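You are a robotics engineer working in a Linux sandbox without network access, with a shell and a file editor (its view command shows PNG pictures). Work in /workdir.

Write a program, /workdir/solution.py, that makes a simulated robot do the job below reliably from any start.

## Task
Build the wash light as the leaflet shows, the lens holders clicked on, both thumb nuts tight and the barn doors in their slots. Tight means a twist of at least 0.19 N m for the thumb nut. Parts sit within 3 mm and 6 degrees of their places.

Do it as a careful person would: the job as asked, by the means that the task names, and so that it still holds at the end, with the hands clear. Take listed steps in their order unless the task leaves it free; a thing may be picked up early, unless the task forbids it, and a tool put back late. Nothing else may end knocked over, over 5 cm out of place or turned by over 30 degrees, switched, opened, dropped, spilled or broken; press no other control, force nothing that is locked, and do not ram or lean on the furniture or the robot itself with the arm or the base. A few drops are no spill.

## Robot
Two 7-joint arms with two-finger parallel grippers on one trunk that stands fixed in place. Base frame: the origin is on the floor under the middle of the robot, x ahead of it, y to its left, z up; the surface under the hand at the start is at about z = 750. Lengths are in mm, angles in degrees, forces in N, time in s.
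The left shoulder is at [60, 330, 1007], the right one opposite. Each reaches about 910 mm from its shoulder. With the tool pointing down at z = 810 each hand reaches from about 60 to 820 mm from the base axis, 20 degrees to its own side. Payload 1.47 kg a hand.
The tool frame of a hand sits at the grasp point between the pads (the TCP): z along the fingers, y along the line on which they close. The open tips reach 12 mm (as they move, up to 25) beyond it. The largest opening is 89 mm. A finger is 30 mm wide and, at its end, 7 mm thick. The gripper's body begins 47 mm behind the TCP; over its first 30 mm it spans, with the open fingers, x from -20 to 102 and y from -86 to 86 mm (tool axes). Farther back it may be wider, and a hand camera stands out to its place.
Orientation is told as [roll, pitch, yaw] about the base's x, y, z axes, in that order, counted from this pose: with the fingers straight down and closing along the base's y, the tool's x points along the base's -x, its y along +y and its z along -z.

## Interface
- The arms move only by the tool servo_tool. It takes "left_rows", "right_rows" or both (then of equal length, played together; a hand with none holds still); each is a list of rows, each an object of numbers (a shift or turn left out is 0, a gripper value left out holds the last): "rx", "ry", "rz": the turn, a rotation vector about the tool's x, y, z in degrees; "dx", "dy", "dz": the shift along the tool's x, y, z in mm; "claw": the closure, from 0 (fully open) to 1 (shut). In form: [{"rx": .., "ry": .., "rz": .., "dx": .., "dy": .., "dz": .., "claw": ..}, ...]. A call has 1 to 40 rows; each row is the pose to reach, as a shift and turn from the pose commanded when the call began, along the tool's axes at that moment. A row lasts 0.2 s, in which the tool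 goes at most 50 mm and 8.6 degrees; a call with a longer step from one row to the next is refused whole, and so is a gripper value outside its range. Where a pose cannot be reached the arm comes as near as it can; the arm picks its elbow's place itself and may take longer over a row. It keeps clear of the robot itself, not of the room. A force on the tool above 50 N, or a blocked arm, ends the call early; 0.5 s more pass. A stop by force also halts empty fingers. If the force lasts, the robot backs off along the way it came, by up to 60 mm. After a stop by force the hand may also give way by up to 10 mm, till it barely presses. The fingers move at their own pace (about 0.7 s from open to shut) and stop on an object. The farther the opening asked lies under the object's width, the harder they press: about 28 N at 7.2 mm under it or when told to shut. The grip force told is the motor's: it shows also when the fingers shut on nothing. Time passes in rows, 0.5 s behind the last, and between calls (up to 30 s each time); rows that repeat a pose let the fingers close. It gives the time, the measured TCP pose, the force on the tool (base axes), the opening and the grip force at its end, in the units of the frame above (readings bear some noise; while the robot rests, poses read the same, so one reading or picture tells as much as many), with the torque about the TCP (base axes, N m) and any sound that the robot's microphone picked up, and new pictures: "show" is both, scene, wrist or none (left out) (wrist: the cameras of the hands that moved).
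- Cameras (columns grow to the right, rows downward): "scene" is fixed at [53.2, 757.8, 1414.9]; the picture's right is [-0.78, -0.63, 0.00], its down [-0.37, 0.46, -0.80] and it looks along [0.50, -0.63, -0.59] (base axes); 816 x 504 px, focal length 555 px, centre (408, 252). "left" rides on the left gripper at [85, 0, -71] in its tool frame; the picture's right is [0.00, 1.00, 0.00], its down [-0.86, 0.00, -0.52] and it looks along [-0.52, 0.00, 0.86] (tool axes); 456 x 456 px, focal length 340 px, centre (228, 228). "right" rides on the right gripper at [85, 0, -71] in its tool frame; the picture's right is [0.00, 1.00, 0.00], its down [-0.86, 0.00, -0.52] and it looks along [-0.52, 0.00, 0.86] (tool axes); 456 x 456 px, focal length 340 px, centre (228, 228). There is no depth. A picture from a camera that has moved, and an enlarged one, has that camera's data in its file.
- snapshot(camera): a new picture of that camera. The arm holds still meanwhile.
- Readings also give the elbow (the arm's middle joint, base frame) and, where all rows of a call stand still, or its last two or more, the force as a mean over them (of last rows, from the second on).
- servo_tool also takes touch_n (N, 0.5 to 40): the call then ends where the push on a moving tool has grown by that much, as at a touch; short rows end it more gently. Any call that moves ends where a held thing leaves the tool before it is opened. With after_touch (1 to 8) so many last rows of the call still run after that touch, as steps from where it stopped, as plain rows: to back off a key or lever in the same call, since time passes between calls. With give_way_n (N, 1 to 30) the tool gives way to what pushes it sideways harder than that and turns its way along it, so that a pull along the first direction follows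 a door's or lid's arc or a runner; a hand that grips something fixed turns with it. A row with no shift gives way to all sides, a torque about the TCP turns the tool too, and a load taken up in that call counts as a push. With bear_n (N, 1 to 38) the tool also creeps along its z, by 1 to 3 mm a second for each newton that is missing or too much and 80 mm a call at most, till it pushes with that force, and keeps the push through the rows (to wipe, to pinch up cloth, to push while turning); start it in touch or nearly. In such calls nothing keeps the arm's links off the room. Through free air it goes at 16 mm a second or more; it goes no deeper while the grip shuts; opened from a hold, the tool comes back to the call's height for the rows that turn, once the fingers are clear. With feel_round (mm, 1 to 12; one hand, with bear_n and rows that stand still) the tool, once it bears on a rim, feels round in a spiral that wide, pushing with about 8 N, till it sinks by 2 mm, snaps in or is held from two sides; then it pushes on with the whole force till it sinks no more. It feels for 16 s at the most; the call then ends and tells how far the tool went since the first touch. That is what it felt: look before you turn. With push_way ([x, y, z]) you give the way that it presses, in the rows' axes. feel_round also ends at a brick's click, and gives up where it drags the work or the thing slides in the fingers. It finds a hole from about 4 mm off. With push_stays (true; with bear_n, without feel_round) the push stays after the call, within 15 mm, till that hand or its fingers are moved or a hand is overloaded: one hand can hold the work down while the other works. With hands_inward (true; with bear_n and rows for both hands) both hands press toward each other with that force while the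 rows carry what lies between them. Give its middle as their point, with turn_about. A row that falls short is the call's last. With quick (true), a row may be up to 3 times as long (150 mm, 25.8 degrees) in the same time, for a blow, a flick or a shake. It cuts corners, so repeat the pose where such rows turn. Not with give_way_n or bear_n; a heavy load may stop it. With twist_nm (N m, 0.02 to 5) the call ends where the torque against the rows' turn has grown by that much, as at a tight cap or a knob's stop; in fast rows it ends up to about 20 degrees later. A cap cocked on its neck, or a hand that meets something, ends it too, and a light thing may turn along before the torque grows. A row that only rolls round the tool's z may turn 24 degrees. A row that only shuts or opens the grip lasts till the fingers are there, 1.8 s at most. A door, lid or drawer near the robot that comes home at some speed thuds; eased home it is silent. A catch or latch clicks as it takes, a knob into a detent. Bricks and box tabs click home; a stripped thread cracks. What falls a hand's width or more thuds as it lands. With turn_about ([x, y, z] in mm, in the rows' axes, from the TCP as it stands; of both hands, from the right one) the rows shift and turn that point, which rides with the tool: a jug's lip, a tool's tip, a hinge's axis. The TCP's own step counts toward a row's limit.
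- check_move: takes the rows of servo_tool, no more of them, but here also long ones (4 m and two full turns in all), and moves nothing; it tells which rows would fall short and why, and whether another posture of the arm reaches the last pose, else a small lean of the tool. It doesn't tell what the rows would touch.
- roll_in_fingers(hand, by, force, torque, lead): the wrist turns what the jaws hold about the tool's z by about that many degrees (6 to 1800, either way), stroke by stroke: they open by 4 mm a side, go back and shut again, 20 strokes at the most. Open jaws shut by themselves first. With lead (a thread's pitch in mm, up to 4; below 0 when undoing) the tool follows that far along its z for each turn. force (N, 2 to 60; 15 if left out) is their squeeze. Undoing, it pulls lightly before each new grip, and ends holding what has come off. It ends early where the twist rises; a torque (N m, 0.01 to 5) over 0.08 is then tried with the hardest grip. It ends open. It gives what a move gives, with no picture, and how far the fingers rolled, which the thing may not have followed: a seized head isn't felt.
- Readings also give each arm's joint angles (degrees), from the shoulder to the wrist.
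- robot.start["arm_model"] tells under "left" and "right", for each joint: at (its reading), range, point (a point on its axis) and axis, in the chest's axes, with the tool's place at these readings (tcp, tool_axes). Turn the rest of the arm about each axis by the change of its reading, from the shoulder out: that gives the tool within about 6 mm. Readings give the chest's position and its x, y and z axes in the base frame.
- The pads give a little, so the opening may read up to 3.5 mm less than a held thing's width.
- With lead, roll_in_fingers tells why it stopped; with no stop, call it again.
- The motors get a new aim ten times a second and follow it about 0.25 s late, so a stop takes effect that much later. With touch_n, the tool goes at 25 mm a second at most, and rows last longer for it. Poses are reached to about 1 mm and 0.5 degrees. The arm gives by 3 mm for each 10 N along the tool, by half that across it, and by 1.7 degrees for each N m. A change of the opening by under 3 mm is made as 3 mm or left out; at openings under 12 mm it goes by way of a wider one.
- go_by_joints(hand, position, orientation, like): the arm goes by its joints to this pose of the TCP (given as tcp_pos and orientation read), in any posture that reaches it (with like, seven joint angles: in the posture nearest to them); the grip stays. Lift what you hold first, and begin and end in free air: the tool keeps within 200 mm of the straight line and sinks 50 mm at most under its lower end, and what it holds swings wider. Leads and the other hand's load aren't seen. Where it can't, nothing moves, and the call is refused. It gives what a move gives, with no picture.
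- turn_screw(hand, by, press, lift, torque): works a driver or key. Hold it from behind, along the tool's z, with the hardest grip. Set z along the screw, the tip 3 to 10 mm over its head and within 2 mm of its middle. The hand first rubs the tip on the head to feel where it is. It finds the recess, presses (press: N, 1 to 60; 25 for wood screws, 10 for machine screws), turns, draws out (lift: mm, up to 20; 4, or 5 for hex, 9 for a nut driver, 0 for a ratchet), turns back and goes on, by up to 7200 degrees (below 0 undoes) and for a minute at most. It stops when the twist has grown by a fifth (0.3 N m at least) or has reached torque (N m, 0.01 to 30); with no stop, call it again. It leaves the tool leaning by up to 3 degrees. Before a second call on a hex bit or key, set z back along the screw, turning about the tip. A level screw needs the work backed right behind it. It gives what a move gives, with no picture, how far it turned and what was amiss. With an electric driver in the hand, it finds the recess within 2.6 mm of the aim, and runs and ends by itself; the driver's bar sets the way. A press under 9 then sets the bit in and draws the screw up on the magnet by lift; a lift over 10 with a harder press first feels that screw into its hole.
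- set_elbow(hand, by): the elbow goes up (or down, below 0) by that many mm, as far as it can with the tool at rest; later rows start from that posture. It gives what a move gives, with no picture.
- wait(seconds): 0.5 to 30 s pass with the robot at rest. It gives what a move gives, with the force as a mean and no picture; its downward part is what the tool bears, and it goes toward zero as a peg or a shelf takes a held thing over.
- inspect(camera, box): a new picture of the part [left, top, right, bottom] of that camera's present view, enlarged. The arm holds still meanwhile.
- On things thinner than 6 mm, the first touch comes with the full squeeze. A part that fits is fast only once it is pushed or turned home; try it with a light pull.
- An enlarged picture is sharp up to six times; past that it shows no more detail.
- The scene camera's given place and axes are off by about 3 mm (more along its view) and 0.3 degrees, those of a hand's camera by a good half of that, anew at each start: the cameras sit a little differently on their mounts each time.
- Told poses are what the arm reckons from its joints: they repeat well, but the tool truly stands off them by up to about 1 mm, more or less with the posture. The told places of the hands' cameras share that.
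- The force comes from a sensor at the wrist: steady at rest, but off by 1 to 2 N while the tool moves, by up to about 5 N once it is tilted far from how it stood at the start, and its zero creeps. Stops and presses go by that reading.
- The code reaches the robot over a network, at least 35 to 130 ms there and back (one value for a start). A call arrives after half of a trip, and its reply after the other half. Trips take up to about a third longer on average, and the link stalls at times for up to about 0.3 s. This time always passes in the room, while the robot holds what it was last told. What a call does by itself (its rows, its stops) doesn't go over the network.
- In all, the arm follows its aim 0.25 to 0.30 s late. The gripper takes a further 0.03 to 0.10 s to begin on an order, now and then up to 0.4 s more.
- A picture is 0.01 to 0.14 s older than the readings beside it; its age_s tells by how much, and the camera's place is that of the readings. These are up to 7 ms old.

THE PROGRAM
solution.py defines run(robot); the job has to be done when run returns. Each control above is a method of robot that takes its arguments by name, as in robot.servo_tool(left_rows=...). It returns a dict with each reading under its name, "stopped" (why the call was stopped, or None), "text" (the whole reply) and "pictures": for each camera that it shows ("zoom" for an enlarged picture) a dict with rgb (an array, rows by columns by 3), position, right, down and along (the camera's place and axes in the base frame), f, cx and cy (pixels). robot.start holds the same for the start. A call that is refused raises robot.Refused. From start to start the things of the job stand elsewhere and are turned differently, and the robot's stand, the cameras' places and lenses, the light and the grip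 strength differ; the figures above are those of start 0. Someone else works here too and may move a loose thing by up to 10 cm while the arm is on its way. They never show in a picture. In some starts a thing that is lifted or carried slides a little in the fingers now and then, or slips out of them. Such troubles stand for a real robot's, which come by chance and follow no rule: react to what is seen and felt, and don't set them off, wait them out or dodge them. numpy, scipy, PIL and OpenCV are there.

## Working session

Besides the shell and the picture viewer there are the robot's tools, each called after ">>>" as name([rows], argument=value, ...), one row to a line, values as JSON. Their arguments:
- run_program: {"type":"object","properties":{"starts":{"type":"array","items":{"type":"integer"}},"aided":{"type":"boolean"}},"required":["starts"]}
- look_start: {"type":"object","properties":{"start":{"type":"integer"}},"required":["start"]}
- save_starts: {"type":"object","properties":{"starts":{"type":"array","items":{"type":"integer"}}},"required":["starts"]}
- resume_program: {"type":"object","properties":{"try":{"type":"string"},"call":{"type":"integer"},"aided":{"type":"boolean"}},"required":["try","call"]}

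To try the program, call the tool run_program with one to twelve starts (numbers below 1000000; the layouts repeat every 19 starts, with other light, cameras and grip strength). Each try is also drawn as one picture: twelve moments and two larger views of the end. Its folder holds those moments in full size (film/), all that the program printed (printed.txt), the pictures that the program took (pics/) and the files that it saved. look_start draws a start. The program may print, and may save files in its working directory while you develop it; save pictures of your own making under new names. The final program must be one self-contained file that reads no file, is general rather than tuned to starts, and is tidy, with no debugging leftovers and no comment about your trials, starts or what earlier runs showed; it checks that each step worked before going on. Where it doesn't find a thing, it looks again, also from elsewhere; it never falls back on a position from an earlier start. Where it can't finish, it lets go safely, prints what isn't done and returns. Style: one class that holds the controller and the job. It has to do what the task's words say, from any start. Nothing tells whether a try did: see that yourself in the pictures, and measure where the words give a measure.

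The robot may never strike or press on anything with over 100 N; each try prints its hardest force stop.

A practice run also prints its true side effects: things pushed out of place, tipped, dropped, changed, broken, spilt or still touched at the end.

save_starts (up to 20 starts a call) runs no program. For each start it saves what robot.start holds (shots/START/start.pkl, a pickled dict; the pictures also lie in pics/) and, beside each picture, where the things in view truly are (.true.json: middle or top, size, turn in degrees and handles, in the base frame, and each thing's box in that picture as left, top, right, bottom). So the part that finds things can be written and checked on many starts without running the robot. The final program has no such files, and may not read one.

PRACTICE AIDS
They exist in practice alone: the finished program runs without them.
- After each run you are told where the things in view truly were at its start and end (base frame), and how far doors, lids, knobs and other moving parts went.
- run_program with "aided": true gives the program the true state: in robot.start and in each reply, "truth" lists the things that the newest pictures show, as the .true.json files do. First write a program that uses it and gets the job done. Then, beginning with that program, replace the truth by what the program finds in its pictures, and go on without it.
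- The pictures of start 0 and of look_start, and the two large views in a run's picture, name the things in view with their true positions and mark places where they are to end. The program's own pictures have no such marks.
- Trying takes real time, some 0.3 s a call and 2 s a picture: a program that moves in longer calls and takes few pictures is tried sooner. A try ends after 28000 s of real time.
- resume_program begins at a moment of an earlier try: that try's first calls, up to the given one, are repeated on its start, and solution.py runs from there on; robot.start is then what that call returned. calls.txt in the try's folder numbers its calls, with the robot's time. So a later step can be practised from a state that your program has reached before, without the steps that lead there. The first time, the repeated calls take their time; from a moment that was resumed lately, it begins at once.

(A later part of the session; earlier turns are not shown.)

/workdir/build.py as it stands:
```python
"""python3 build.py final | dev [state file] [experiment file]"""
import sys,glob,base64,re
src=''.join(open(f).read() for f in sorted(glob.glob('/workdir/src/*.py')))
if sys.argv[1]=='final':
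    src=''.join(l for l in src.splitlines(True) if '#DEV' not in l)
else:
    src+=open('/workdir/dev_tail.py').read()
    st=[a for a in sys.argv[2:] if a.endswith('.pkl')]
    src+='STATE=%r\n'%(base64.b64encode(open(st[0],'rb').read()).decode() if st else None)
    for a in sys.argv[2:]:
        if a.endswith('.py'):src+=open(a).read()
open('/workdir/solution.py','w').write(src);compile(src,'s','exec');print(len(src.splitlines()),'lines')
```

>>> resume_program(try="025_start56", call=255, aided=true)

```text
start 56: the program ran to its end; ended at 1447 s after 216 calls; force stops 0; side effects: none; picture: runs/026_start56/film.png
truly, at the start (base frame, mm): wash light housing middle [465.0, -92.0, 800.0], turned -11.0 degrees; frosted lens middle [365.0, 38.0, 758.0], turned 8.0 degrees; frosted lens middle [232.0, -361.0, 758.0], turned 150.0 degrees; frosted lens middle [427.0, -308.0, 758.0], turned 91.0 degrees; frosted lens middle [295.0, 28.0, 758.0], turned 140.0 degrees; front cover middle [523.0, 350.0, 774.0], turned -165.0 degrees; cover spacer middle [538.0, 59.0, 765.0], turned -15.0 degrees; cover spacer middle [338.0, 208.0, 765.0], turned -101.0 degrees; long barn door middle [615.0, -304.0, 800.0], turned -95.0 degrees; long barn door middle [576.0, -301.0, 800.0], turned -95.0 degrees; short barn door middle [534.0, -297.0, 800.0], turned -95.0 degrees; short barn door middle [495.0, -293.0, 800.0], turned -95.0 degrees; lens holder middle [221.0, 55.0, 760.0], turned 118.0 degrees; lens holder middle [412.0, 191.0, 760.0], turned 120.0 degrees; lens holder middle [555.0, 172.0, 760.0], turned 70.0 degrees; lens holder middle [617.0, 130.0, 760.0], turned 7.0 degrees
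truly, at the end (base frame, mm): wash light housing middle [465.0, -91.0, 800.0], turned -11.0 degrees; frosted lens middle [497.0, -79.0, 827.0], turned 87.0 degrees; frosted lens middle [486.0, -136.0, 827.0], turned -71.0 degrees; frosted lens middle [429.0, -125.0, 827.0], turned -25.0 degrees; frosted lens middle [440.0, -68.0, 827.0], turned -8.0 degrees; front cover middle [463.0, -102.0, 829.0], turned 168.0 degrees; long barn door middle [474.0, -45.0, 875.0], turned -12.0 degrees; long barn door middle [451.0, -159.0, 875.0], turned 168.0 degrees; short barn door middle [547.0, -119.0, 875.0], turned 78.0 degrees; short barn door middle [379.0, -85.0, 875.0], turned 78.0 degrees; thumb nut middle [404.0, -91.0, 849.0], turned -134.0 degrees; thumb nut middle [522.0, -113.0, 849.0], turned 93.0 degrees; door holder middle [554.0, -299.0, 763.0], turned -95.0 degrees
  search thumb nut [ 464. -103.  749.]
  noted thumb nut [416.  96. 760.] tilt 0
   [311] servo_tool stopped=stopped in row 12 (left hand): the held thing left the tool; the commanded pose is now the measured on
Trying again: it slipped out of the fingers.
  search thumb nut [532. 101. 793.]
  noted thumb nut [507. 109. 760.] tilt 0
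  TRUE held short barn door [-0.5  0.1  6.7] tilt 0 1
Trying again: it does not go in.
  TRUE held short barn door [ 1.6 -0.9  5.3] tilt 45 45
  shown [0.71 1.37 4.47 1.96 0.15] 0.93 178
The wash light is built.
peak MB 271 limit (-1, -1)
```

```bash
cd /workdir; python3 build.py final; cp -r src src_v027
```

```text
1935 lines
```

>>> run_program(starts=[100,101,102,103,104,105,106,107,108,109,110,111])

```text
start 100: the program ran to its end; ended at 1174 s after 387 calls; force stops 0; side effects: none; picture: runs/027_start100/film.png
truly, at the start (base frame, mm): wash light housing middle [673.0, -137.0, 800.0], turned -15.0 degrees; frosted lens middle [570.0, -285.0, 758.0], turned 35.0 degrees; frosted lens middle [447.0, -242.0, 758.0], turned 32.0 degrees; frosted lens middle [530.0, 96.0, 758.0], turned 158.0 degrees; frosted lens middle [493.0, -407.0, 758.0], turned 93.0 degrees; front cover middle [734.0, 256.0, 774.0], turned -88.0 degrees; cover spacer middle [483.0, 146.0, 765.0], turned -129.0 degrees; cover spacer middle [530.0, -4.0, 765.0], turned -138.0 degrees; long barn door middle [787.0, -371.0, 800.0], turned -117.0 degrees; long barn door middle [752.0, -353.0, 800.0], turned -117.0 degrees; short barn door middle [715.0, -334.0, 800.0], turned -117.0 degrees; short barn door middle [679.0, -316.0, 800.0], turned -117.0 degrees; lens holder middle [544.0, 207.0, 760.0], turned -59.0 degrees; lens holder middle [475.0, -117.0, 760.0], turned 52.0 degrees; lens holder middle [770.0, 53.0, 760.0], turned 155.0 degrees; lens holder middle [624.0, 10.0, 760.0], turned -37.0 degrees
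truly, at the end (base frame, mm): wash light housing middle [672.0, -138.0, 800.0], turned -15.0 degrees; frosted lens middle [634.0, -169.0, 827.0], turned -142.0 degrees; frosted lens middle [691.0, -183.0, 827.0], turned -178.0 degrees; frosted lens middle [705.0, -128.0, 827.0], turned -7.0 degrees; frosted lens middle [649.0, -113.0, 827.0], turned 33.0 degrees; front cover middle [670.0, -148.0, 829.0], turned 165.0 degrees; long barn door middle [656.0, -205.0, 875.0], turned 165.0 degrees; long barn door middle [686.0, -92.0, 875.0], turned 165.0 degrees; short barn door middle [588.0, -126.0, 875.0], turned 75.0 degrees; short barn door middle [754.0, -171.0, 875.0], turned -105.0 degrees; thumb nut middle [728.0, -163.0, 849.0], turned -21.0 degrees; thumb nut middle [612.0, -133.0, 849.0], turned 10.0 degrees
Trying again: it slipped out of the fingers.
Trying again: it does not go in.
The wash light is built.

start 101: the program ran to its end; ended at 1038 s after 350 calls; force stops 0; side effects: none; picture: runs/027_start101/film.png
truly, at the start (base frame, mm): wash light housing middle [638.0, 39.0, 800.0], turned 60.0 degrees; frosted lens middle [456.0, 59.0, 758.0], turned -66.0 degrees; frosted lens middle [437.0, -47.0, 758.0], turned -169.0 degrees; frosted lens middle [525.0, 270.0, 758.0], turned -135.0 degrees; frosted lens middle [386.0, -163.0, 758.0], turned -13.0 degrees; front cover middle [778.0, 404.0, 774.0], turned 78.0 degrees; cover spacer middle [474.0, 400.0, 765.0], turned -179.0 degrees; cover spacer middle [577.0, 271.0, 765.0], turned -84.0 degrees; long barn door middle [633.0, -195.0, 800.0], turned -62.0 degrees; long barn door middle [598.0, -214.0, 800.0], turned -62.0 degrees; short barn door middle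 [562.0, -234.0, 800.0], turned -62.0 degrees; short barn door middle [527.0, -253.0, 800.0], turned -62.0 degrees; lens holder middle [637.0, 211.0, 760.0], turned 56.0 degrees; lens holder middle [378.0, 53.0, 760.0], turned 111.0 degrees; lens holder middle [726.0, 239.0, 760.0], turned 60.0 degrees; lens holder middle [376.0, 274.0, 760.0], turned -38.0 degrees
truly, at the end (base frame, mm): wash light housing middle [638.0, 39.0, 800.0], turned 60.0 degrees; frosted lens middle [609.0, 23.0, 827.0], turned -155.0 degrees; frosted lens middle [687.0, 44.0, 827.0], turned 72.0 degrees; frosted lens middle [637.0, 73.0, 827.0], turned 136.0 degrees; frosted lens middle [659.0, -6.0, 827.0], turned 138.0 degrees; front cover middle [648.0, 34.0, 829.0], turned 60.0 degrees; long barn door middle [596.0, 63.0, 875.0], turned 60.0 degrees; long barn door middle [697.0, 4.0, 875.0], turned -120.0 degrees; short barn door middle [604.0, -41.0, 875.0], turned 150.0 degrees; short barn door middle [691.0, 108.0, 875.0], turned -30.0 degrees; thumb nut middle [618.0, -18.0, 849.0], turned -88.0 degrees; thumb nut middle [677.0, 86.0, 849.0], turned -64.0 degrees; door holder middle [580.0, -224.0, 763.0], turned -62.0 degrees
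The wash light is built.

start 102: the program ran to its end; ended at 1193 s after 383 calls; force stops 0; side effects: none; picture: runs/027_start102/film.png
truly, at the start (base frame, mm): wash light housing middle [575.0, 154.0, 800.0], turned -178.0 degrees; frosted lens middle [350.0, 170.0, 758.0], turned -95.0 degrees; frosted lens middle [347.0, -200.0, 758.0], turned -120.0 degrees; frosted lens middle [425.0, -66.0, 758.0], turned -36.0 degrees; frosted lens middle [466.0, -250.0, 758.0], turned -55.0 degrees; front cover middle [515.0, 490.0, 774.0], turned -114.0 degrees; cover spacer middle [352.0, 440.0, 765.0], turned -107.0 degrees; cover spacer middle [378.0, 61.0, 765.0], turned -140.0 degrees; long barn door middle [653.0, -134.0, 800.0], turned -73.0 degrees; long barn door middle [614.0, -146.0, 800.0], turned -73.0 degrees; short barn door middle [575.0, -158.0, 800.0], turned -73.0 degrees; short barn door middle [537.0, -169.0, 800.0], turned -73.0 degrees; lens holder middle [340.0, 382.0, 760.0], turned 33.0 degrees; lens holder middle [589.0, 323.0, 760.0], turned -90.0 degrees; lens holder middle [394.0, 255.0, 760.0], turned 159.0 degrees; lens holder middle [424.0, 182.0, 760.0], turned -60.0 degrees
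truly, at the end (base frame, mm): wash light housing middle [574.0, 154.0, 800.0], turned -179.0 degrees; frosted lens middle [603.0, 194.0, 827.0], turned -94.0 degrees; frosted lens middle [545.0, 193.0, 827.0], turned -21.0 degrees; frosted lens middle [603.0, 136.0, 827.0], turned 126.0 degrees; frosted lens middle [546.0, 135.0, 827.0], turned 35.0 degrees; front cover middle [574.0, 165.0, 829.0], turned -179.0 degrees; long barn door middle [575.0, 106.0, 875.0], turned -179.0 degrees; long barn door middle [573.0, 223.0, 875.0], turned 1.0 degrees; short barn door middle [488.0, 164.0, 875.0], turned 91.0 degrees; short barn door middle [660.0, 166.0, 875.0], turned -89.0 degrees; thumb nut middle [514.0, 163.0, 849.0], turned 32.0 degrees
Trying again: it slipped out of the fingers.
Trying again: it is not where it was.
The wash light is built.

start 103: the program ran to its end; ended at 2009 s after 643 calls; force stops 0; side effects: none; picture: runs/027_start103/film.png
truly, at the start (base frame, mm): wash light housing middle [565.0, -62.0, 800.0], turned 90.0 degrees; frosted lens middle [442.0, -364.0, 758.0], turned -148.0 degrees; frosted lens middle [460.0, -206.0, 758.0], turned -101.0 degrees; frosted lens middle [309.0, 110.0, 758.0], turned -156.0 degrees; frosted lens middle [372.0, -121.0, 758.0], turned 176.0 degrees; front cover middle [592.0, 280.0, 774.0], turned 104.0 degrees; cover spacer middle [328.0, -28.0, 765.0], turned -44.0 degrees; cover spacer middle [409.0, -52.0, 765.0], turned -5.0 degrees; long barn door middle [639.0, -291.0, 800.0], turned -89.0 degrees; long barn door middle [599.0, -291.0, 800.0], turned -89.0 degrees; short barn door middle [557.0, -292.0, 800.0], turned -89.0 degrees; short barn door middle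 [517.0, -293.0, 800.0], turned -89.0 degrees; lens holder middle [269.0, 242.0, 760.0], turned -45.0 degrees; lens holder middle [439.0, 273.0, 760.0], turned -90.0 degrees; lens holder middle [563.0, 98.0, 760.0], turned -70.0 degrees; lens holder middle [425.0, 147.0, 760.0], turned 28.0 degrees
truly, at the end (base frame, mm): wash light housing middle [564.0, -62.0, 800.0], turned 90.0 degrees; frosted lens middle [547.0, -33.0, 827.0], turned -133.0 degrees; frosted lens middle [604.0, -33.0, 827.0], turned 33.0 degrees; frosted lens middle [604.0, -91.0, 827.0], turned -157.0 degrees; frosted lens middle [547.0, -90.0, 827.0], turned 86.0 degrees; front cover middle [576.0, -62.0, 829.0], turned 90.0 degrees; long barn door middle [518.0, -63.0, 875.0], turned 90.0 degrees; long barn door middle [634.0, -63.0, 875.0], turned 90.0 degrees; short barn door middle [577.0, 24.0, 875.0], turned 0.0 degrees; short barn door middle [576.0, -148.0, 875.0], turned 0.0 degrees; thumb nut middle [575.0, -122.0, 849.0], turned 170.0 degrees; thumb nut middle [575.0, -2.0, 849.0], turned -175.0 degrees
Trying again: it slipped out of the fingers.
Trying again: it slipped out of the fingers.
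Trying again: the long barn door is not to be seen.
Trying again: it is not where it was.
Trying again: it slipped out of the fingers.
Trying again: the other hand did not get it.
Trying again: the other hand did not get it.
Trying again: the other hand did not get it.
The wash light is built.

start 104: the program ran to its end; ended at 1059 s after 343 calls; force stops 0; side effects: none; picture: runs/027_start104/film.png
truly, at the start (base frame, mm): wash light housing middle [504.0, 18.0, 800.0], turned -86.0 degrees; frosted lens middle [627.0, -13.0, 758.0], turned -157.0 degrees; frosted lens middle [379.0, -261.0, 758.0], turned -79.0 degrees; frosted lens middle [436.0, -337.0, 758.0], turned -134.0 degrees; frosted lens middle [529.0, -167.0, 758.0], turned 67.0 degrees; front cover middle [622.0, 318.0, 774.0], turned -69.0 degrees; cover spacer middle [513.0, -224.0, 765.0], turned -146.0 degrees; cover spacer middle [386.0, 181.0, 765.0], turned -116.0 degrees; long barn door middle [697.0, -317.0, 800.0], turned -94.0 degrees; long barn door middle [658.0, -315.0, 800.0], turned -94.0 degrees; short barn door middle [616.0, -312.0, 800.0], turned -94.0 degrees; short barn door middle [576.0, -309.0, 800.0], turned -94.0 degrees; lens holder middle [345.0, 239.0, 760.0], turned -172.0 degrees; lens holder middle [457.0, 198.0, 760.0], turned 139.0 degrees; lens holder middle [649.0, 72.0, 760.0], turned -165.0 degrees; lens holder middle [348.0, 51.0, 760.0], turned -81.0 degrees
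truly, at the end (base frame, mm): wash light housing middle [504.0, 18.0, 800.0], turned -86.0 degrees; frosted lens middle [463.0, 44.0, 827.0], turned -168.0 degrees; frosted lens middle [524.0, -10.0, 827.0], turned -44.0 degrees; frosted lens middle [467.0, -13.0, 827.0], turned 155.0 degrees; frosted lens middle [520.0, 48.0, 827.0], turned -51.0 degrees; front cover middle [494.0, 17.0, 829.0], turned -86.0 degrees; long barn door middle [552.0, 21.0, 875.0], turned -86.0 degrees; long barn door middle [437.0, 13.0, 875.0], turned 94.0 degrees; short barn door middle [501.0, -67.0, 875.0], turned 4.0 degrees; short barn door middle [488.0, 103.0, 875.0], turned -176.0 degrees; thumb nut middle [498.0, -42.0, 849.0], turned -115.0 degrees; thumb nut middle [489.0, 77.0, 849.0], turned -74.0 degrees
The wash light is built.

start 105: the program ran to its end; ended at 1165 s after 388 calls; force stops 0; side effects: none; picture: runs/027_start105/film.png
truly, at the start (base frame, mm): wash light housing middle [462.0, 6.0, 800.0], turned -89.0 degrees; frosted lens middle [317.0, -275.0, 758.0], turned -108.0 degrees; frosted lens middle [578.0, -162.0, 758.0], turned 7.0 degrees; frosted lens middle [444.0, -189.0, 758.0], turned -57.0 degrees; frosted lens middle [377.0, -182.0, 758.0], turned 173.0 degrees; front cover middle [580.0, 277.0, 774.0], turned 74.0 degrees; cover spacer middle [580.0, -21.0, 765.0], turned -66.0 degrees; cover spacer middle [407.0, 302.0, 765.0], turned -149.0 degrees; long barn door middle [644.0, -287.0, 800.0], turned -98.0 degrees; long barn door middle [604.0, -282.0, 800.0], turned -98.0 degrees; short barn door middle [563.0, -276.0, 800.0], turned -98.0 degrees; short barn door middle [524.0, -270.0, 800.0],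 turned -98.0 degrees; lens holder middle [451.0, 152.0, 760.0], turned 119.0 degrees; lens holder middle [280.0, -39.0, 760.0], turned -22.0 degrees; lens holder middle [608.0, 48.0, 760.0], turned -47.0 degrees; lens holder middle [359.0, 205.0, 760.0], turned -168.0 degrees
truly, at the end (base frame, mm): wash light housing middle [462.0, 6.0, 800.0], turned -89.0 degrees; frosted lens middle [479.0, 36.0, 827.0], turned -47.0 degrees; frosted lens middle [480.0, -22.0, 827.0], turned 9.0 degrees; frosted lens middle [421.0, 35.0, 827.0], turned -162.0 degrees; frosted lens middle [422.0, -23.0, 827.0], turned -156.0 degrees; front cover middle [450.0, 7.0, 829.0], turned -89.0 degrees; long barn door middle [509.0, 8.0, 875.0], turned -89.0 degrees; long barn door middle [393.0, 6.0, 875.0], turned -89.0 degrees; short barn door middle [452.0, -80.0, 875.0], turned 1.0 degrees; short barn door middle [449.0, 93.0, 875.0], turned -179.0 degrees; thumb nut middle [450.0, 66.0, 849.0], turned 123.0 degrees; thumb nut middle [452.0, -54.0, 849.0], turned -133.0 degrees
Trying again: it is not where it was.
Trying again: it does not go in.
The wash light is built.

start 106: the program ran to its end; ended at 1094 s after 349 calls; force stops 0; side effects: none; picture: runs/027_start106/film.png
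truly, at the start (base frame, mm): wash light housing middle [632.0, -5.0, 800.0], turned -178.0 degrees; frosted lens middle [470.0, -357.0, 758.0], turned 148.0 degrees; frosted lens middle [578.0, -153.0, 758.0], turned 113.0 degrees; frosted lens middle [380.0, -313.0, 758.0], turned 69.0 degrees; frosted lens middle [440.0, -213.0, 758.0], turned 91.0 degrees; front cover middle [735.0, 399.0, 774.0], turned -17.0 degrees; cover spacer middle [444.0, 77.0, 765.0], turned 64.0 degrees; cover spacer middle [556.0, 212.0, 765.0], turned 158.0 degrees; long barn door middle [687.0, -238.0, 800.0], turned -86.0 degrees; long barn door middle [647.0, -241.0, 800.0], turned -86.0 degrees; short barn door middle [606.0, -244.0, 800.0], turned -86.0 degrees; short barn door middle [566.0, -247.0, 800.0], turned -86.0 degrees; lens holder middle [460.0, 318.0, 760.0], turned 6.0 degrees; lens holder middle [401.0, 159.0, 760.0], turned 35.0 degrees; lens holder middle [503.0, 409.0, 760.0], turned 179.0 degrees; lens holder middle [500.0, 112.0, 760.0], turned 1.0 degrees
truly, at the end (base frame, mm): wash light housing middle [607.0, 11.0, 800.0], turned -175.0 degrees; frosted lens middle [575.0, 48.0, 827.0], turned 63.0 degrees; frosted lens middle [580.0, -9.0, 827.0], turned -3.0 degrees; frosted lens middle [637.0, -4.0, 827.0], turned 73.0 degrees; frosted lens middle [632.0, 53.0, 827.0], turned 101.0 degrees; front cover middle [606.0, 22.0, 829.0], turned 4.0 degrees; long barn door middle [611.0, -36.0, 875.0], turned 4.0 degrees; long barn door middle [602.0, 80.0, 875.0], turned -176.0 degrees; short barn door middle [520.0, 16.0, 875.0], turned -86.0 degrees; short barn door middle [692.0, 29.0, 875.0], turned -86.0 degrees; thumb nut middle [546.0, 17.0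, 849.0], turned 43.0 degrees; thumb nut middle [666.0, 27.0, 849.0], turned 78.0 degrees
The wash light is built.

start 107: the program ran to its end; ended at 1079 s after 348 calls; force stops 0; side effects: none; picture: runs/027_start107/film.png
truly, at the start (base frame, mm): wash light housing middle [558.0, 46.0, 800.0], turned -90.0 degrees; frosted lens middle [442.0, 118.0, 758.0], turned 105.0 degrees; frosted lens middle [367.0, -24.0, 758.0], turned -24.0 degrees; frosted lens middle [676.0, -57.0, 758.0], turned 170.0 degrees; frosted lens middle [683.0, -255.0, 758.0], turned 75.0 degrees; front cover middle [631.0, 390.0, 774.0], turned -146.0 degrees; cover spacer middle [464.0, -86.0, 765.0], turned 30.0 degrees; cover spacer middle [734.0, 2.0, 765.0], turned -81.0 degrees; long barn door middle [543.0, -231.0, 800.0], turned -111.0 degrees; long barn door middle [506.0, -217.0, 800.0], turned -111.0 degrees; short barn door middle [467.0, -202.0, 800.0], turned -111.0 degrees; short barn door middle [430.0, -188.0, 800.0], turned -111.0 degrees; lens holder middle [444.0, 253.0, 760.0], turned -92.0 degrees; lens holder middle [680.0, 75.0, 760.0], turned 106.0 degrees; lens holder middle [704.0, 228.0, 760.0], turned -90.0 degrees; lens holder middle [450.0, 364.0, 760.0], turned 39.0 degrees
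truly, at the end (base frame, mm): wash light housing middle [558.0, 45.0, 800.0], turned -91.0 degrees; frosted lens middle [517.0, 17.0, 827.0], turned -75.0 degrees; frosted lens middle [575.0, 16.0, 827.0], turned 95.0 degrees; frosted lens middle [518.0, 75.0, 827.0], turned -131.0 degrees; frosted lens middle [576.0, 74.0, 827.0], turned -76.0 degrees; front cover middle [546.0, 46.0, 829.0], turned -92.0 degrees; long barn door middle [489.0, 47.0, 875.0], turned -92.0 degrees; long barn door middle [604.0, 45.0, 875.0], turned -91.0 degrees; short barn door middle [544.0, -40.0, 875.0], turned 178.0 degrees; short barn door middle [549.0, 131.0, 875.0], turned -2.0 degrees; thumb nut middle [547.0, 106.0, 849.0], turned 104.0 degrees; door holder middle [486.0, -209.0, 763.0], turned -111.0 degrees
The wash light is built.

start 108: the program ran to its end; ended at 1398 s after 470 calls; force stops 0; side effects: none; picture: runs/027_start108/film.png
truly, at the start (base frame, mm): wash light housing middle [441.0, -62.0, 800.0], turned -180.0 degrees; frosted lens middle [235.0, -62.0, 758.0], turned 100.0 degrees; frosted lens middle [273.0, -200.0, 758.0], turned -149.0 degrees; frosted lens middle [338.0, -351.0, 758.0], turned 170.0 degrees; frosted lens middle [328.0, 61.0, 758.0], turned 38.0 degrees; front cover middle [500.0, 375.0, 774.0], turned -124.0 degrees; cover spacer middle [428.0, 128.0, 765.0], turned 6.0 degrees; long barn door middle [521.0, -240.0, 800.0], turned -90.0 degrees; long barn door middle [481.0, -240.0, 800.0], turned -90.0 degrees; short barn door middle [440.0, -240.0, 800.0], turned -90.0 degrees; short barn door middle [400.0, -240.0, 800.0], turned -90.0 degrees; lens holder middle [480.0, 94.0, 760.0],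 turned -145.0 degrees; lens holder middle [323.0, 285.0, 760.0], turned 65.0 degrees; lens holder middle [559.0, 108.0, 760.0], turned 79.0 degrees; thumb nut middle [245.0, 45.0, 760.0], turned 121.0 degrees; thumb nut middle [261.0, -288.0, 760.0], turned -179.0 degrees
truly, at the end (base frame, mm): wash light housing middle [441.0, -62.0, 800.0], turned -180.0 degrees; frosted lens middle [470.0, -79.0, 827.0], turned -19.0 degrees; frosted lens middle [412.0, -80.0, 827.0], turned -3.0 degrees; frosted lens middle [470.0, -22.0, 827.0], turned 65.0 degrees; frosted lens middle [412.0, -22.0, 827.0], turned -154.0 degrees; front cover middle [441.0, -51.0, 829.0], turned 0.0 degrees; long barn door middle [441.0, -109.0, 875.0], turned 180.0 degrees; long barn door middle [442.0, 7.0, 875.0], turned 0.0 degrees; short barn door middle [355.0, -50.0, 875.0], turned 90.0 degrees; short barn door middle [527.0, -52.0, 875.0], turned 90.0 degrees; thumb nut middle [501.0, -51.0, 849.0], turned -112.0 degrees; thumb nut middle [381.0, -51.0, 849.0], turned -54.0 degrees; door holder middle [460.0, -240.0, 763.0], turned -90.0 degrees
Trying again: it slipped out of the fingers.
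Trying again: it slipped out of the fingers.
Trying again: it does not go in.
Trying again: it slipped out of the fingers.
The wash light is built.

start 109: the program ran to its end; ended at 1085 s after 360 calls; force stops 0; side effects: none; picture: runs/027_start109/film.png
truly, at the start (base frame, mm): wash light housing middle [645.0, 96.0, 800.0], turned -96.0 degrees; frosted lens middle [495.0, -35.0, 758.0], turned -44.0 degrees; frosted lens middle [529.0, -327.0, 758.0], turned -92.0 degrees; frosted lens middle [783.0, 9.0, 758.0], turned -131.0 degrees; frosted lens middle [742.0, -120.0, 758.0], turned -162.0 degrees; front cover middle [658.0, 399.0, 774.0], turned 106.0 degrees; cover spacer middle [535.0, 187.0, 765.0], turned -1.0 degrees; cover spacer middle [475.0, 231.0, 765.0], turned 107.0 degrees; long barn door middle [721.0, -240.0, 800.0], turned -90.0 degrees; long barn door middle [681.0, -240.0, 800.0], turned -90.0 degrees; short barn door middle [640.0, -240.0, 800.0], turned -90.0 degrees; short barn door middle [600.0, -240.0, 800.0], turned -90.0 degrees; lens holder middle [784.0, 275.0, 760.0], turned -91.0 degrees; lens holder middle [439.0, 94.0, 760.0], turned 114.0 degrees; lens holder middle [789.0, 177.0, 760.0], turned 109.0 degrees; lens holder middle [527.0, 382.0, 760.0], turned -31.0 degrees
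truly, at the end (base frame, mm): wash light housing middle [644.0, 95.0, 800.0], turned -97.0 degrees; frosted lens middle [665.0, 122.0, 827.0], turned -161.0 degrees; frosted lens middle [658.0, 65.0, 827.0], turned 81.0 degrees; frosted lens middle [601.0, 71.0, 827.0], turned -33.0 degrees; frosted lens middle [608.0, 129.0, 827.0], turned 146.0 degrees; front cover middle [633.0, 96.0, 829.0], turned -97.0 degrees; long barn door middle [690.0, 89.0, 875.0], turned -97.0 degrees; long barn door middle [575.0, 103.0, 875.0], turned -98.0 degrees; short barn door middle [622.0, 11.0, 875.0], turned 173.0 degrees; short barn door middle [644.0, 181.0, 875.0], turned -7.0 degrees; thumb nut middle [626.0, 37.0, 849.0], turned -9.0 degrees; thumb nut middle [640.0, 156.0, 849.0], turned -78.0 degrees
The wash light is built.

start 110: the program ran to its end; ended at 1064 s after 346 calls; force stops 0; side effects: none; picture: runs/027_start110/film.png
truly, at the start (base frame, mm): wash light housing middle [653.0, 100.0, 800.0], turned 108.0 degrees; frosted lens middle [533.0, -290.0, 758.0], turned -97.0 degrees; frosted lens middle [485.0, -211.0, 758.0], turned 42.0 degrees; frosted lens middle [455.0, -139.0, 758.0], turned -103.0 degrees; frosted lens middle [713.0, -299.0, 758.0], turned -133.0 degrees; front cover middle [692.0, 490.0, 774.0], turned -96.0 degrees; cover spacer middle [570.0, -88.0, 765.0], turned 98.0 degrees; cover spacer middle [429.0, -6.0, 765.0], turned -152.0 degrees; long barn door middle [715.0, -166.0, 800.0], turned -87.0 degrees; long barn door middle [675.0, -167.0, 800.0], turned -87.0 degrees; short barn door middle [634.0, -169.0, 800.0], turned -87.0 degrees; short barn door middle [594.0, -171.0, 800.0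], turned -87.0 degrees; lens holder middle [507.0, 473.0, 760.0], turned 95.0 degrees; lens holder middle [479.0, 355.0, 760.0], turned 85.0 degrees; lens holder middle [587.0, 278.0, 760.0], turned 62.0 degrees; lens holder middle [466.0, 181.0, 760.0], turned -40.0 degrees
truly, at the end (base frame, mm): wash light housing middle [653.0, 100.0, 800.0], turned 108.0 degrees; frosted lens middle [683.0, 140.0, 827.0], turned -64.0 degrees; frosted lens middle [646.0, 67.0, 827.0], turned -149.0 degrees; frosted lens middle [700.0, 85.0, 827.0], turned 5.0 degrees; frosted lens middle [628.0, 122.0, 827.0], turned -41.0 degrees; front cover middle [664.0, 103.0, 829.0], turned -73.0 degrees; long barn door middle [609.0, 85.0, 875.0], turned 107.0 degrees; long barn door middle [720.0, 120.0, 875.0], turned -73.0 degrees; short barn door middle [690.0, 20.0, 875.0], turned -163.0 degrees; short barn door middle [639.0, 185.0, 875.0], turned 17.0 degrees; thumb nut middle [682.0, 46.0, 849.0], turned 27.0 degrees
The wash light is built.

start 111: the program ran to its end; ended at 1817 s after 627 calls; force stops 0; side effects: none; picture: runs/027_start111/film.png
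truly, at the start (base frame, mm): wash light housing middle [428.0, -40.0, 800.0], turned 88.0 degrees; frosted lens middle [404.0, -232.0, 758.0], turned 59.0 degrees; frosted lens middle [343.0, -207.0, 758.0], turned -99.0 degrees; frosted lens middle [586.0, -184.0, 758.0], turned -114.0 degrees; frosted lens middle [558.0, -67.0, 758.0], turned 179.0 degrees; front cover middle [588.0, 309.0, 774.0], turned -114.0 degrees; cover spacer middle [343.0, 149.0, 765.0], turned 119.0 degrees; cover spacer middle [583.0, 51.0, 765.0], turned 15.0 degrees; long barn door middle [582.0, -376.0, 800.0], turned -85.0 degrees; long barn door middle [542.0, -380.0, 800.0], turned -85.0 degrees; short barn door middle [501.0, -383.0, 800.0], turned -85.0 degrees; short barn door middle [461.0, -387.0, 800.0], turned -85.0 degrees; lens holder middle [309.0, 65.0, 760.0], turned 28.0 degrees; lens holder middle [270.0, -125.0, 760.0], turned 80.0 degrees; lens holder middle [420.0, 239.0, 760.0], turned 79.0 degrees; lens holder middle [354.0, 218.0, 760.0], turned -49.0 degrees
truly, at the end (base frame, mm): wash light housing middle [428.0, -40.0, 800.0], turned 87.0 degrees; frosted lens middle [469.0, -13.0, 827.0], turned 42.0 degrees; frosted lens middle [408.0, -68.0, 827.0], turned -42.0 degrees; frosted lens middle [411.0, -10.0, 827.0], turned -103.0 degrees; frosted lens middle [466.0, -71.0, 827.0], turned -137.0 degrees; front cover middle [439.0, -40.0, 829.0], turned -93.0 degrees; long barn door middle [379.0, -38.0, 875.0], turned -93.0 degrees; long barn door middle [494.0, -43.0, 875.0], turned 87.0 degrees; short barn door middle [443.0, 46.0, 875.0], turned -3.0 degrees; short barn door middle [435.0, -127.0, 875.0], turned 177.0 degrees; thumb nut middle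 [436.0, -101.0, 849.0], turned -31.0 degrees; thumb nut middle [441.0, 19.0, 849.0], turned 122.0 degrees
Trying again: it slipped out of the fingers.
Trying again: it slipped out of the fingers.
Trying again: it slipped out of the fingers.
Trying again: it slipped out of the fingers.
Trying again: it slipped out of the fingers.
Trying again: the other hand did not get it.
Trying again: the other hand did not get it.
Trying again: the other hand did not get it.
Trying again: it slipped out of the fingers.
Trying again: it does not go in.
Trying again: it does not go in.
Trying again: the door is not to be made out between the fingers.
Trying again: the door is not to be made out between the fingers.
Trying again: it does not go in.
Trying again: the rack is not where it was.
The wash light is built.
```

View /workdir/runs/027_start111/film.png

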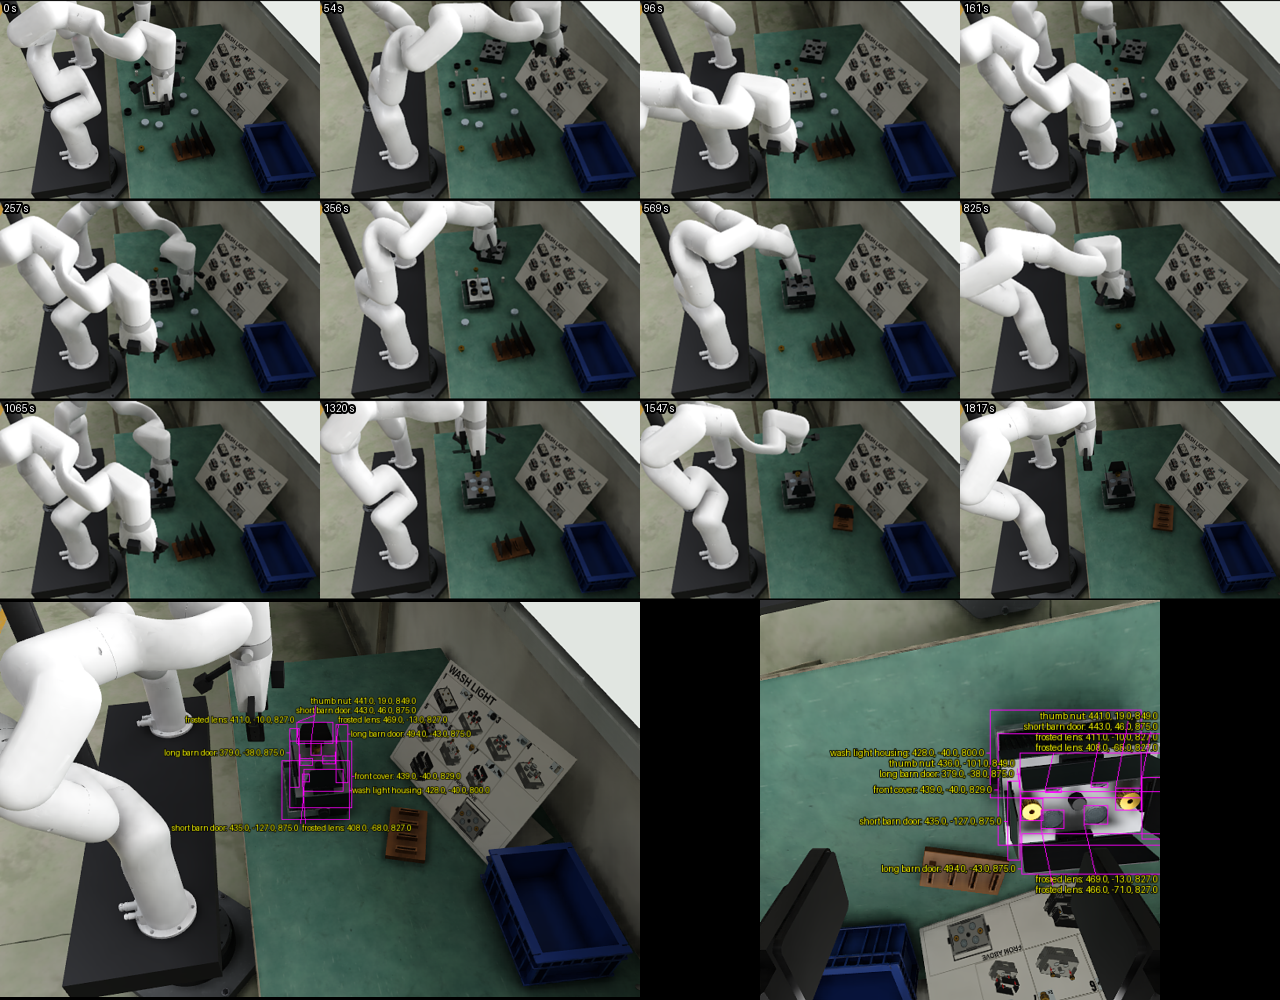

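View /workdir/runs/027_start103/film.png

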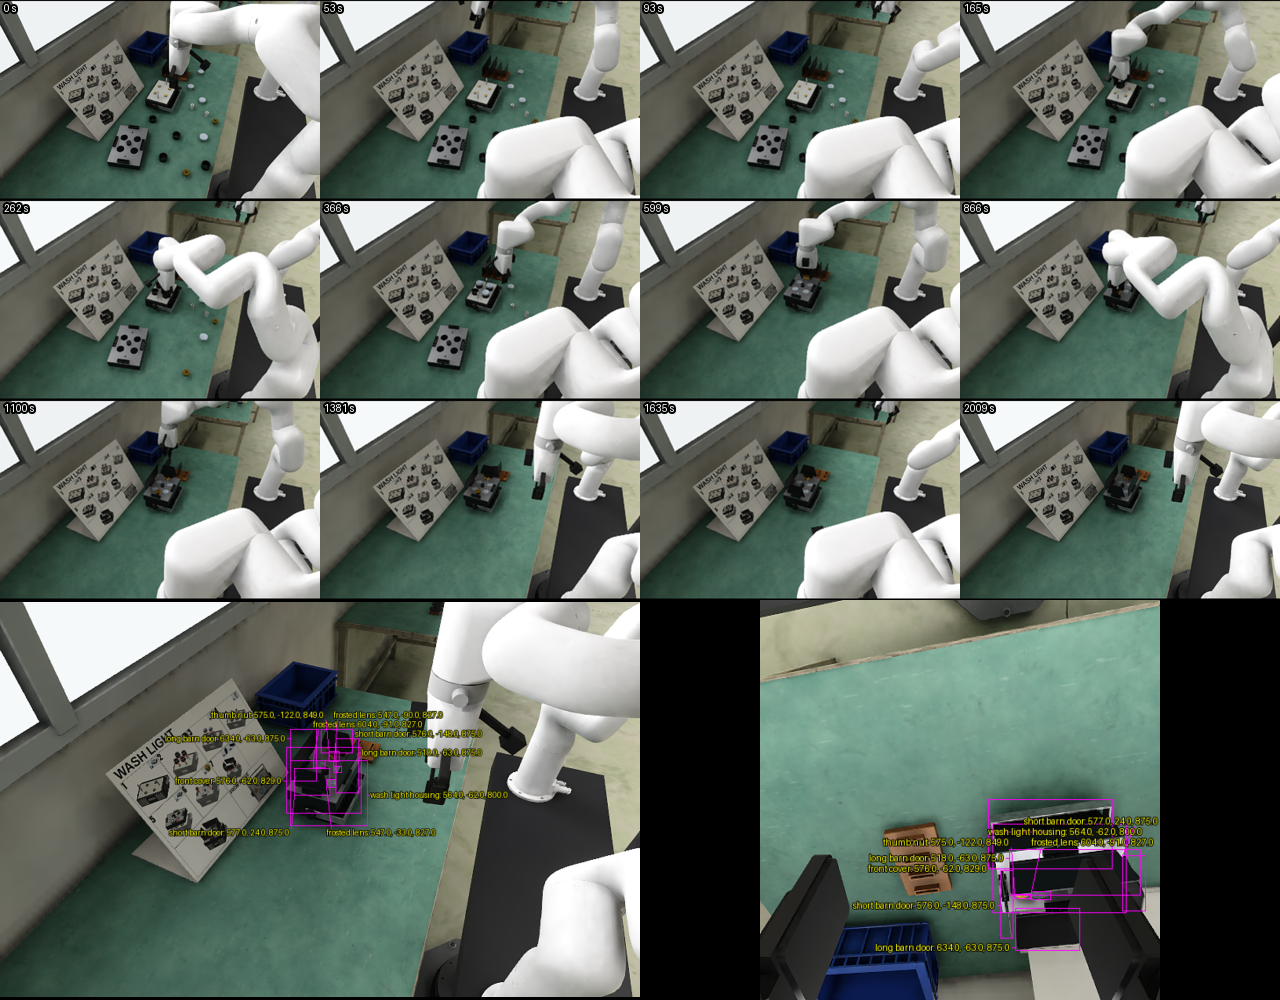

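```bash
cd /workdir; ls runs/027_start111 runs/027_start111/film; ls runs/027_start111/pics | wc -l; cat runs/027_start111/printed.txt | head -30; du -sh runs; df -h . | tail -1
```

```text
runs/027_start111:
calls.txt
film
film.png
pics
printed.txt
solution.py

runs/027_start111/film:
00_0s.png
01_54s.png
02_96s.png
03_161s.png
04_257s.png
05_356s.png
06_569s.png
07_825s.png
08_1065s.png
09_1320s.png
10_1547s.png
11_1817s.png
300
Trying again: it slipped out of the fingers.
Trying again: it slipped out of the fingers.
Trying again: it slipped out of the fingers.
Trying again: it slipped out of the fingers.
Trying again: it slipped out of the fingers.
Trying again: the other hand did not get it.
Trying again: the other hand did not get it.
Trying again: the other hand did not get it.
Trying again: it slipped out of the fingers.
Trying again: it does not go in.
Trying again: it does not go in.
Trying again: the door is not to be made out between the fingers.
Trying again: the door is not to be made out between the fingers.
Trying again: it does not go in.
Trying again: the rack is not where it was.
The wash light is built.
2.8G	runs
/dev/vda        252G  4.4G   77G   6% /
```

```bash
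cd /workdir; cp solution.py final_v027.py; python3 build.py dev
```

```text
2051 lines
```

>>> run_program(starts=[103,111,108,112], aided=true)

```text
start 103: the program ran to its end; ended at 1149 s after 381 calls; force stops 0; side effects: none; picture: runs/028_start103/film.png
truly, at the start (base frame, mm): wash light housing middle [565.0, -62.0, 800.0], turned 90.0 degrees; frosted lens middle [442.0, -364.0, 758.0], turned -148.0 degrees; frosted lens middle [460.0, -206.0, 758.0], turned -101.0 degrees; frosted lens middle [309.0, 110.0, 758.0], turned -156.0 degrees; frosted lens middle [372.0, -121.0, 758.0], turned 176.0 degrees; front cover middle [592.0, 280.0, 774.0], turned 104.0 degrees; cover spacer middle [328.0, -28.0, 765.0], turned -44.0 degrees; cover spacer middle [409.0, -52.0, 765.0], turned -5.0 degrees; long barn door middle [639.0, -291.0, 800.0], turned -89.0 degrees; long barn door middle [599.0, -291.0, 800.0], turned -89.0 degrees; short barn door middle [557.0, -292.0, 800.0], turned -89.0 degrees; short barn door middle [517.0, -293.0, 800.0], turned -89.0 degrees; lens holder middle [269.0, 242.0, 760.0], turned -45.0 degrees; lens holder middle [439.0, 273.0, 760.0], turned -90.0 degrees; lens holder middle [563.0, 98.0, 760.0], turned -70.0 degrees; lens holder middle [425.0, 147.0, 760.0], turned 28.0 degrees
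truly, at the end (base frame, mm): wash light housing middle [564.0, -61.0, 800.0], turned 91.0 degrees; frosted lens middle [546.0, -91.0, 827.0], turned -57.0 degrees; frosted lens middle [546.0, -33.0, 827.0], turned 140.0 degrees; frosted lens middle [605.0, -90.0, 827.0], turned -155.0 degrees; frosted lens middle [604.0, -32.0, 827.0], turned 26.0 degrees; front cover middle [575.0, -61.0, 829.0], turned 91.0 degrees; cover spacer middle [576.0, -121.0, 821.0], turned 169.0 degrees; long barn door middle [633.0, -60.0, 875.0], turned 91.0 degrees; long barn door middle [518.0, -62.0, 875.0], turned 91.0 degrees; short barn door middle [573.0, 25.0, 875.0], turned 1.0 degrees; short barn door middle [576.0, -147.0, 875.0], turned -179.0 degrees; thumb nut middle [576.0, -121.0, 849.0], turned 150.0 degrees
   [87] servo_tool stopped=stopped in row 9 (right hand): the held thing left the tool; the commanded pose is now the measured one
Trying again: it slipped out of the fingers.
  search lens holder [508. 106. 804.]
  noted lens holder [470. 129. 760.] tilt 0
  TRUE held frosted lens [ 1.9 -0.6 -0.8] tilt 0 0
   [246] servo_tool stopped=stopped in row 5 (right hand): the held thing left the tool; the commanded pose is now the measured on
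Trying again: it slipped out of the fingers.
  search thumb nut [279.   1. 785.]
  noted thumb nut [279.   2. 760.] tilt 0
  TRUE held long barn door [ 1.6 -1.4  0. ] tilt 0 0
  TRUE held short barn door [1.1 0.8 4.5] tilt 0 0
The wash light is built.
peak MB 239 limit (-1, -1)

start 111: the program ran to its end; ended at 1477 s after 507 calls; force stops 0; side effects: none; picture: runs/028_start111/film.png
truly, at the start (base frame, mm): wash light housing middle [428.0, -40.0, 800.0], turned 88.0 degrees; frosted lens middle [404.0, -232.0, 758.0], turned 59.0 degrees; frosted lens middle [343.0, -207.0, 758.0], turned -99.0 degrees; frosted lens middle [586.0, -184.0, 758.0], turned -114.0 degrees; frosted lens middle [558.0, -67.0, 758.0], turned 179.0 degrees; front cover middle [588.0, 309.0, 774.0], turned -114.0 degrees; cover spacer middle [343.0, 149.0, 765.0], turned 119.0 degrees; cover spacer middle [583.0, 51.0, 765.0], turned 15.0 degrees; long barn door middle [582.0, -376.0, 800.0], turned -85.0 degrees; long barn door middle [542.0, -380.0, 800.0], turned -85.0 degrees; short barn door middle [501.0, -383.0, 800.0], turned -85.0 degrees; short barn door middle [461.0, -387.0, 800.0], turned -85.0 degrees; lens holder middle [309.0, 65.0, 760.0], turned 28.0 degrees; lens holder middle [270.0, -125.0, 760.0], turned 80.0 degrees; lens holder middle [420.0, 239.0, 760.0], turned 79.0 degrees; lens holder middle [354.0, 218.0, 760.0], turned -49.0 degrees
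truly, at the end (base frame, mm): wash light housing middle [428.0, -40.0, 800.0], turned 88.0 degrees; frosted lens middle [409.0, -68.0, 827.0], turned 109.0 degrees; frosted lens middle [469.0, -12.0, 827.0], turned -178.0 degrees; frosted lens middle [411.0, -11.0, 827.0], turned 169.0 degrees; frosted lens middle [467.0, -70.0, 827.0], turned -123.0 degrees; front cover middle [439.0, -41.0, 829.0], turned -93.0 degrees; long barn door middle [383.0, -38.0, 875.0], turned 87.0 degrees; long barn door middle [497.0, -43.0, 875.0], turned 87.0 degrees; short barn door middle [444.0, 47.0, 875.0], turned -3.0 degrees; short barn door middle [435.0, -127.0, 875.0], turned 177.0 degrees; thumb nut middle [441.0, 20.0, 849.0], turned 98.0 degrees; thumb nut middle [437.0, -100.0, 849.0], turned -87.0 degrees; door holder middle [509.0, -220.0, 763.0], turned -22.0 degrees
  TRUE held frosted lens [1.  0.4 1.8] tilt 0 0
Trying again: it is not where it was.
  search thumb nut [ 307. -349.  760.]
  noted thumb nut [ 388. -405.  761.] tilt 1
  TRUE held short barn door [24.7 -0.3 17.6] tilt 33 1
Trying again: it does not sit right.
  search short barn door [ 435. -127.  875.]
  noted short barn door [ 501. -234.  798.] tilt 4
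take up short barn door ('right', 'top', 18.3, 2, 18, 'slant', 16)
  shown [-0.57  0.1  -2.27 -0.41 -0.24] 0.94 179
Trying again: the arm does not get there.
  search housing [438. -42. 750.]
  TRUE held short barn door [-0.1  0.4  4.3] tilt 14 16
  TRUE held short barn door [-0.4 -0.2 17.8] tilt 45 45
  shown [ 0.84  0.18 16.56 -5.27  0.08] 0.91 176
Trying again: the rack is not where it was.
  search door rack [ 520. -382.  750.]
  TRUE held long barn door [ 2.9  0.7 10.5] tilt 1 0
Trying again: it does not go in.
  TRUE held long barn door [ 1.8 -0.   9.8] tilt 44 45
  shown [ 1.93  0.01  8.81 -0.02 -0.47] 0.94 249
  TRUE held long barn door [1.2 0.2 7.5] tilt 1 0
Trying again: it does not go in.
  TRUE held long barn door [ 0.8 -0.1  7.6] tilt 44 45
  shown [ 0.81  0.04  6.82 -0.55 -0.53] 0.94 251
  TRUE held long barn door [-0.6  0.9  3. ] tilt 3 0
Trying again: the fingers did not get it.
  search short barn door [ 501. -239.  800.]
  noted short barn door [ 465. -128.  880.] tilt 28
take up short barn door ('left', 'top', 19.5, 2, 18, 'slant', 4)
  TRUE held short barn door [ 3.3 -0.2  0. ] tilt 45 45
  shown [ 2.87 -1.17 -1.12 -0.31  0.21] 0.92 172
The wash light is built.
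peak MB 245 limit (-1, -1)

start 108: the program ran to its end; ended at 1232 s after 408 calls; force stops 0; side effects: none; picture: runs/028_start108/film.png
truly, at the start (base frame, mm): wash light housing middle [441.0, -62.0, 800.0], turned -180.0 degrees; frosted lens middle [235.0, -62.0, 758.0], turned 100.0 degrees; frosted lens middle [273.0, -200.0, 758.0], turned -149.0 degrees; frosted lens middle [338.0, -351.0, 758.0], turned 170.0 degrees; frosted lens middle [328.0, 61.0, 758.0], turned 38.0 degrees; front cover middle [500.0, 375.0, 774.0], turned -124.0 degrees; cover spacer middle [428.0, 128.0, 765.0], turned 6.0 degrees; long barn door middle [521.0, -240.0, 800.0], turned -90.0 degrees; long barn door middle [481.0, -240.0, 800.0], turned -90.0 degrees; short barn door middle [440.0, -240.0, 800.0], turned -90.0 degrees; short barn door middle [400.0, -240.0, 800.0], turned -90.0 degrees; lens holder middle [480.0, 94.0, 760.0], turned -145.0 degrees; lens holder middle [323.0, 285.0, 760.0], turned 65.0 degrees; lens holder middle [559.0, 108.0, 760.0], turned 79.0 degrees; thumb nut middle [245.0, 45.0, 760.0], turned 121.0 degrees; thumb nut middle [261.0, -288.0, 760.0], turned -179.0 degrees
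truly, at the end (base frame, mm): wash light housing middle [441.0, -62.0, 800.0], turned -180.0 degrees; frosted lens middle [412.0, -80.0, 827.0], turned 131.0 degrees; frosted lens middle [470.0, -80.0, 827.0], turned 26.0 degrees; frosted lens middle [470.0, -22.0, 827.0], turned 65.0 degrees; frosted lens middle [412.0, -22.0, 827.0], turned -158.0 degrees; front cover middle [441.0, -51.0, 829.0], turned 180.0 degrees; long barn door middle [440.0, -109.0, 875.0], turned 180.0 degrees; long barn door middle [442.0, 7.0, 875.0], turned 180.0 degrees; short barn door middle [355.0, -51.0, 875.0], turned 89.0 degrees; short barn door middle [527.0, -51.0, 875.0], turned 90.0 degrees; thumb nut middle [501.0, -51.0, 849.0], turned -112.0 degrees; thumb nut middle [381.0, -51.0, 849.0], turned -53.0 degrees; door holder middle [460.0, -240.0, 763.0], turned -90.0 degrees
   [137] servo_tool stopped=stopped in row 17 (left hand): the held thing left the tool; the commanded pose is now the measured on
Trying again: it slipped out of the fingers.
  search lens [470. -22. 872.]
  noted lens [483. -38. 834.] tilt 20
take up lens ('right', 'top', 19.7, 36, 52, 'slant', 12)
   [253] servo_tool stopped=stopped in row 8 (left hand): the held thing left the tool; the commanded pose is now the measured one
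Trying again: it slipped out of the fingers.
  search cover [525. 250. 782.]
  noted cover [514. 325. 767.] tilt 0
  TRUE held front cover [ 0.1 -0.1  2.5] tilt 0 0
The wash light is built.
peak MB 243 limit (-1, -1)

start 112: the program ran to its end; ended at 1175 s after 377 calls; force stops 0; side effects: none; picture: runs/028_start112/film.png
truly, at the start (base frame, mm): wash light housing middle [456.0, 72.0, 800.0], turned -95.0 degrees; frosted lens middle [577.0, -112.0, 758.0], turned -107.0 degrees; frosted lens middle [491.0, -118.0, 758.0], turned -46.0 degrees; frosted lens middle [609.0, 165.0, 758.0], turned -172.0 degrees; frosted lens middle [490.0, -271.0, 758.0], turned 140.0 degrees; front cover middle [573.0, 364.0, 774.0], turned -4.0 degrees; cover spacer middle [346.0, -9.0, 765.0], turned -107.0 degrees; cover spacer middle [602.0, 241.0, 765.0], turned 5.0 degrees; long barn door middle [717.0, -197.0, 800.0], turned -91.0 degrees; long barn door middle [677.0, -196.0, 800.0], turned -91.0 degrees; short barn door middle [636.0, -196.0, 800.0], turned -91.0 degrees; short barn door middle [596.0, -196.0, 800.0], turned -91.0 degrees; lens holder middle [322.0, 189.0, 760.0], turned 133.0 degrees; lens holder middle [410.0, 221.0, 760.0], turned -180.0 degrees; lens holder middle [663.0, 226.0, 760.0], turned -11.0 degrees; lens holder middle [353.0, 431.0, 760.0], turned -139.0 degrees
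truly, at the end (base frame, mm): wash light housing middle [456.0, 72.0, 800.0], turned -95.0 degrees; frosted lens middle [419.0, 104.0, 827.0], turned 128.0 degrees; frosted lens middle [472.0, 41.0, 827.0], turned 24.0 degrees; frosted lens middle [477.0, 99.0, 827.0], turned 33.0 degrees; frosted lens middle [414.0, 47.0, 827.0], turned 31.0 degrees; front cover middle [445.0, 72.0, 829.0], turned 84.0 degrees; long barn door middle [503.0, 67.0, 875.0], turned -96.0 degrees; long barn door middle [387.0, 78.0, 875.0], turned -96.0 degrees; short barn door middle [436.0, -13.0, 875.0], turned -6.0 degrees; short barn door middle [454.0, 158.0, 875.0], turned -6.0 degrees; thumb nut middle [451.0, 132.0, 849.0], turned 57.0 degrees; thumb nut middle [440.0, 13.0, 849.0], turned -162.0 degrees
Trying again: it is not where it was.
  search lens [ 491. -118.  758.]
  noted lens [552. -39. 761.] tilt 16
take up lens ('left', 'top', 19.5, 36, 52, 'slant', 4)
The wash light is built.
peak MB 247 limit (-1, -1)
```

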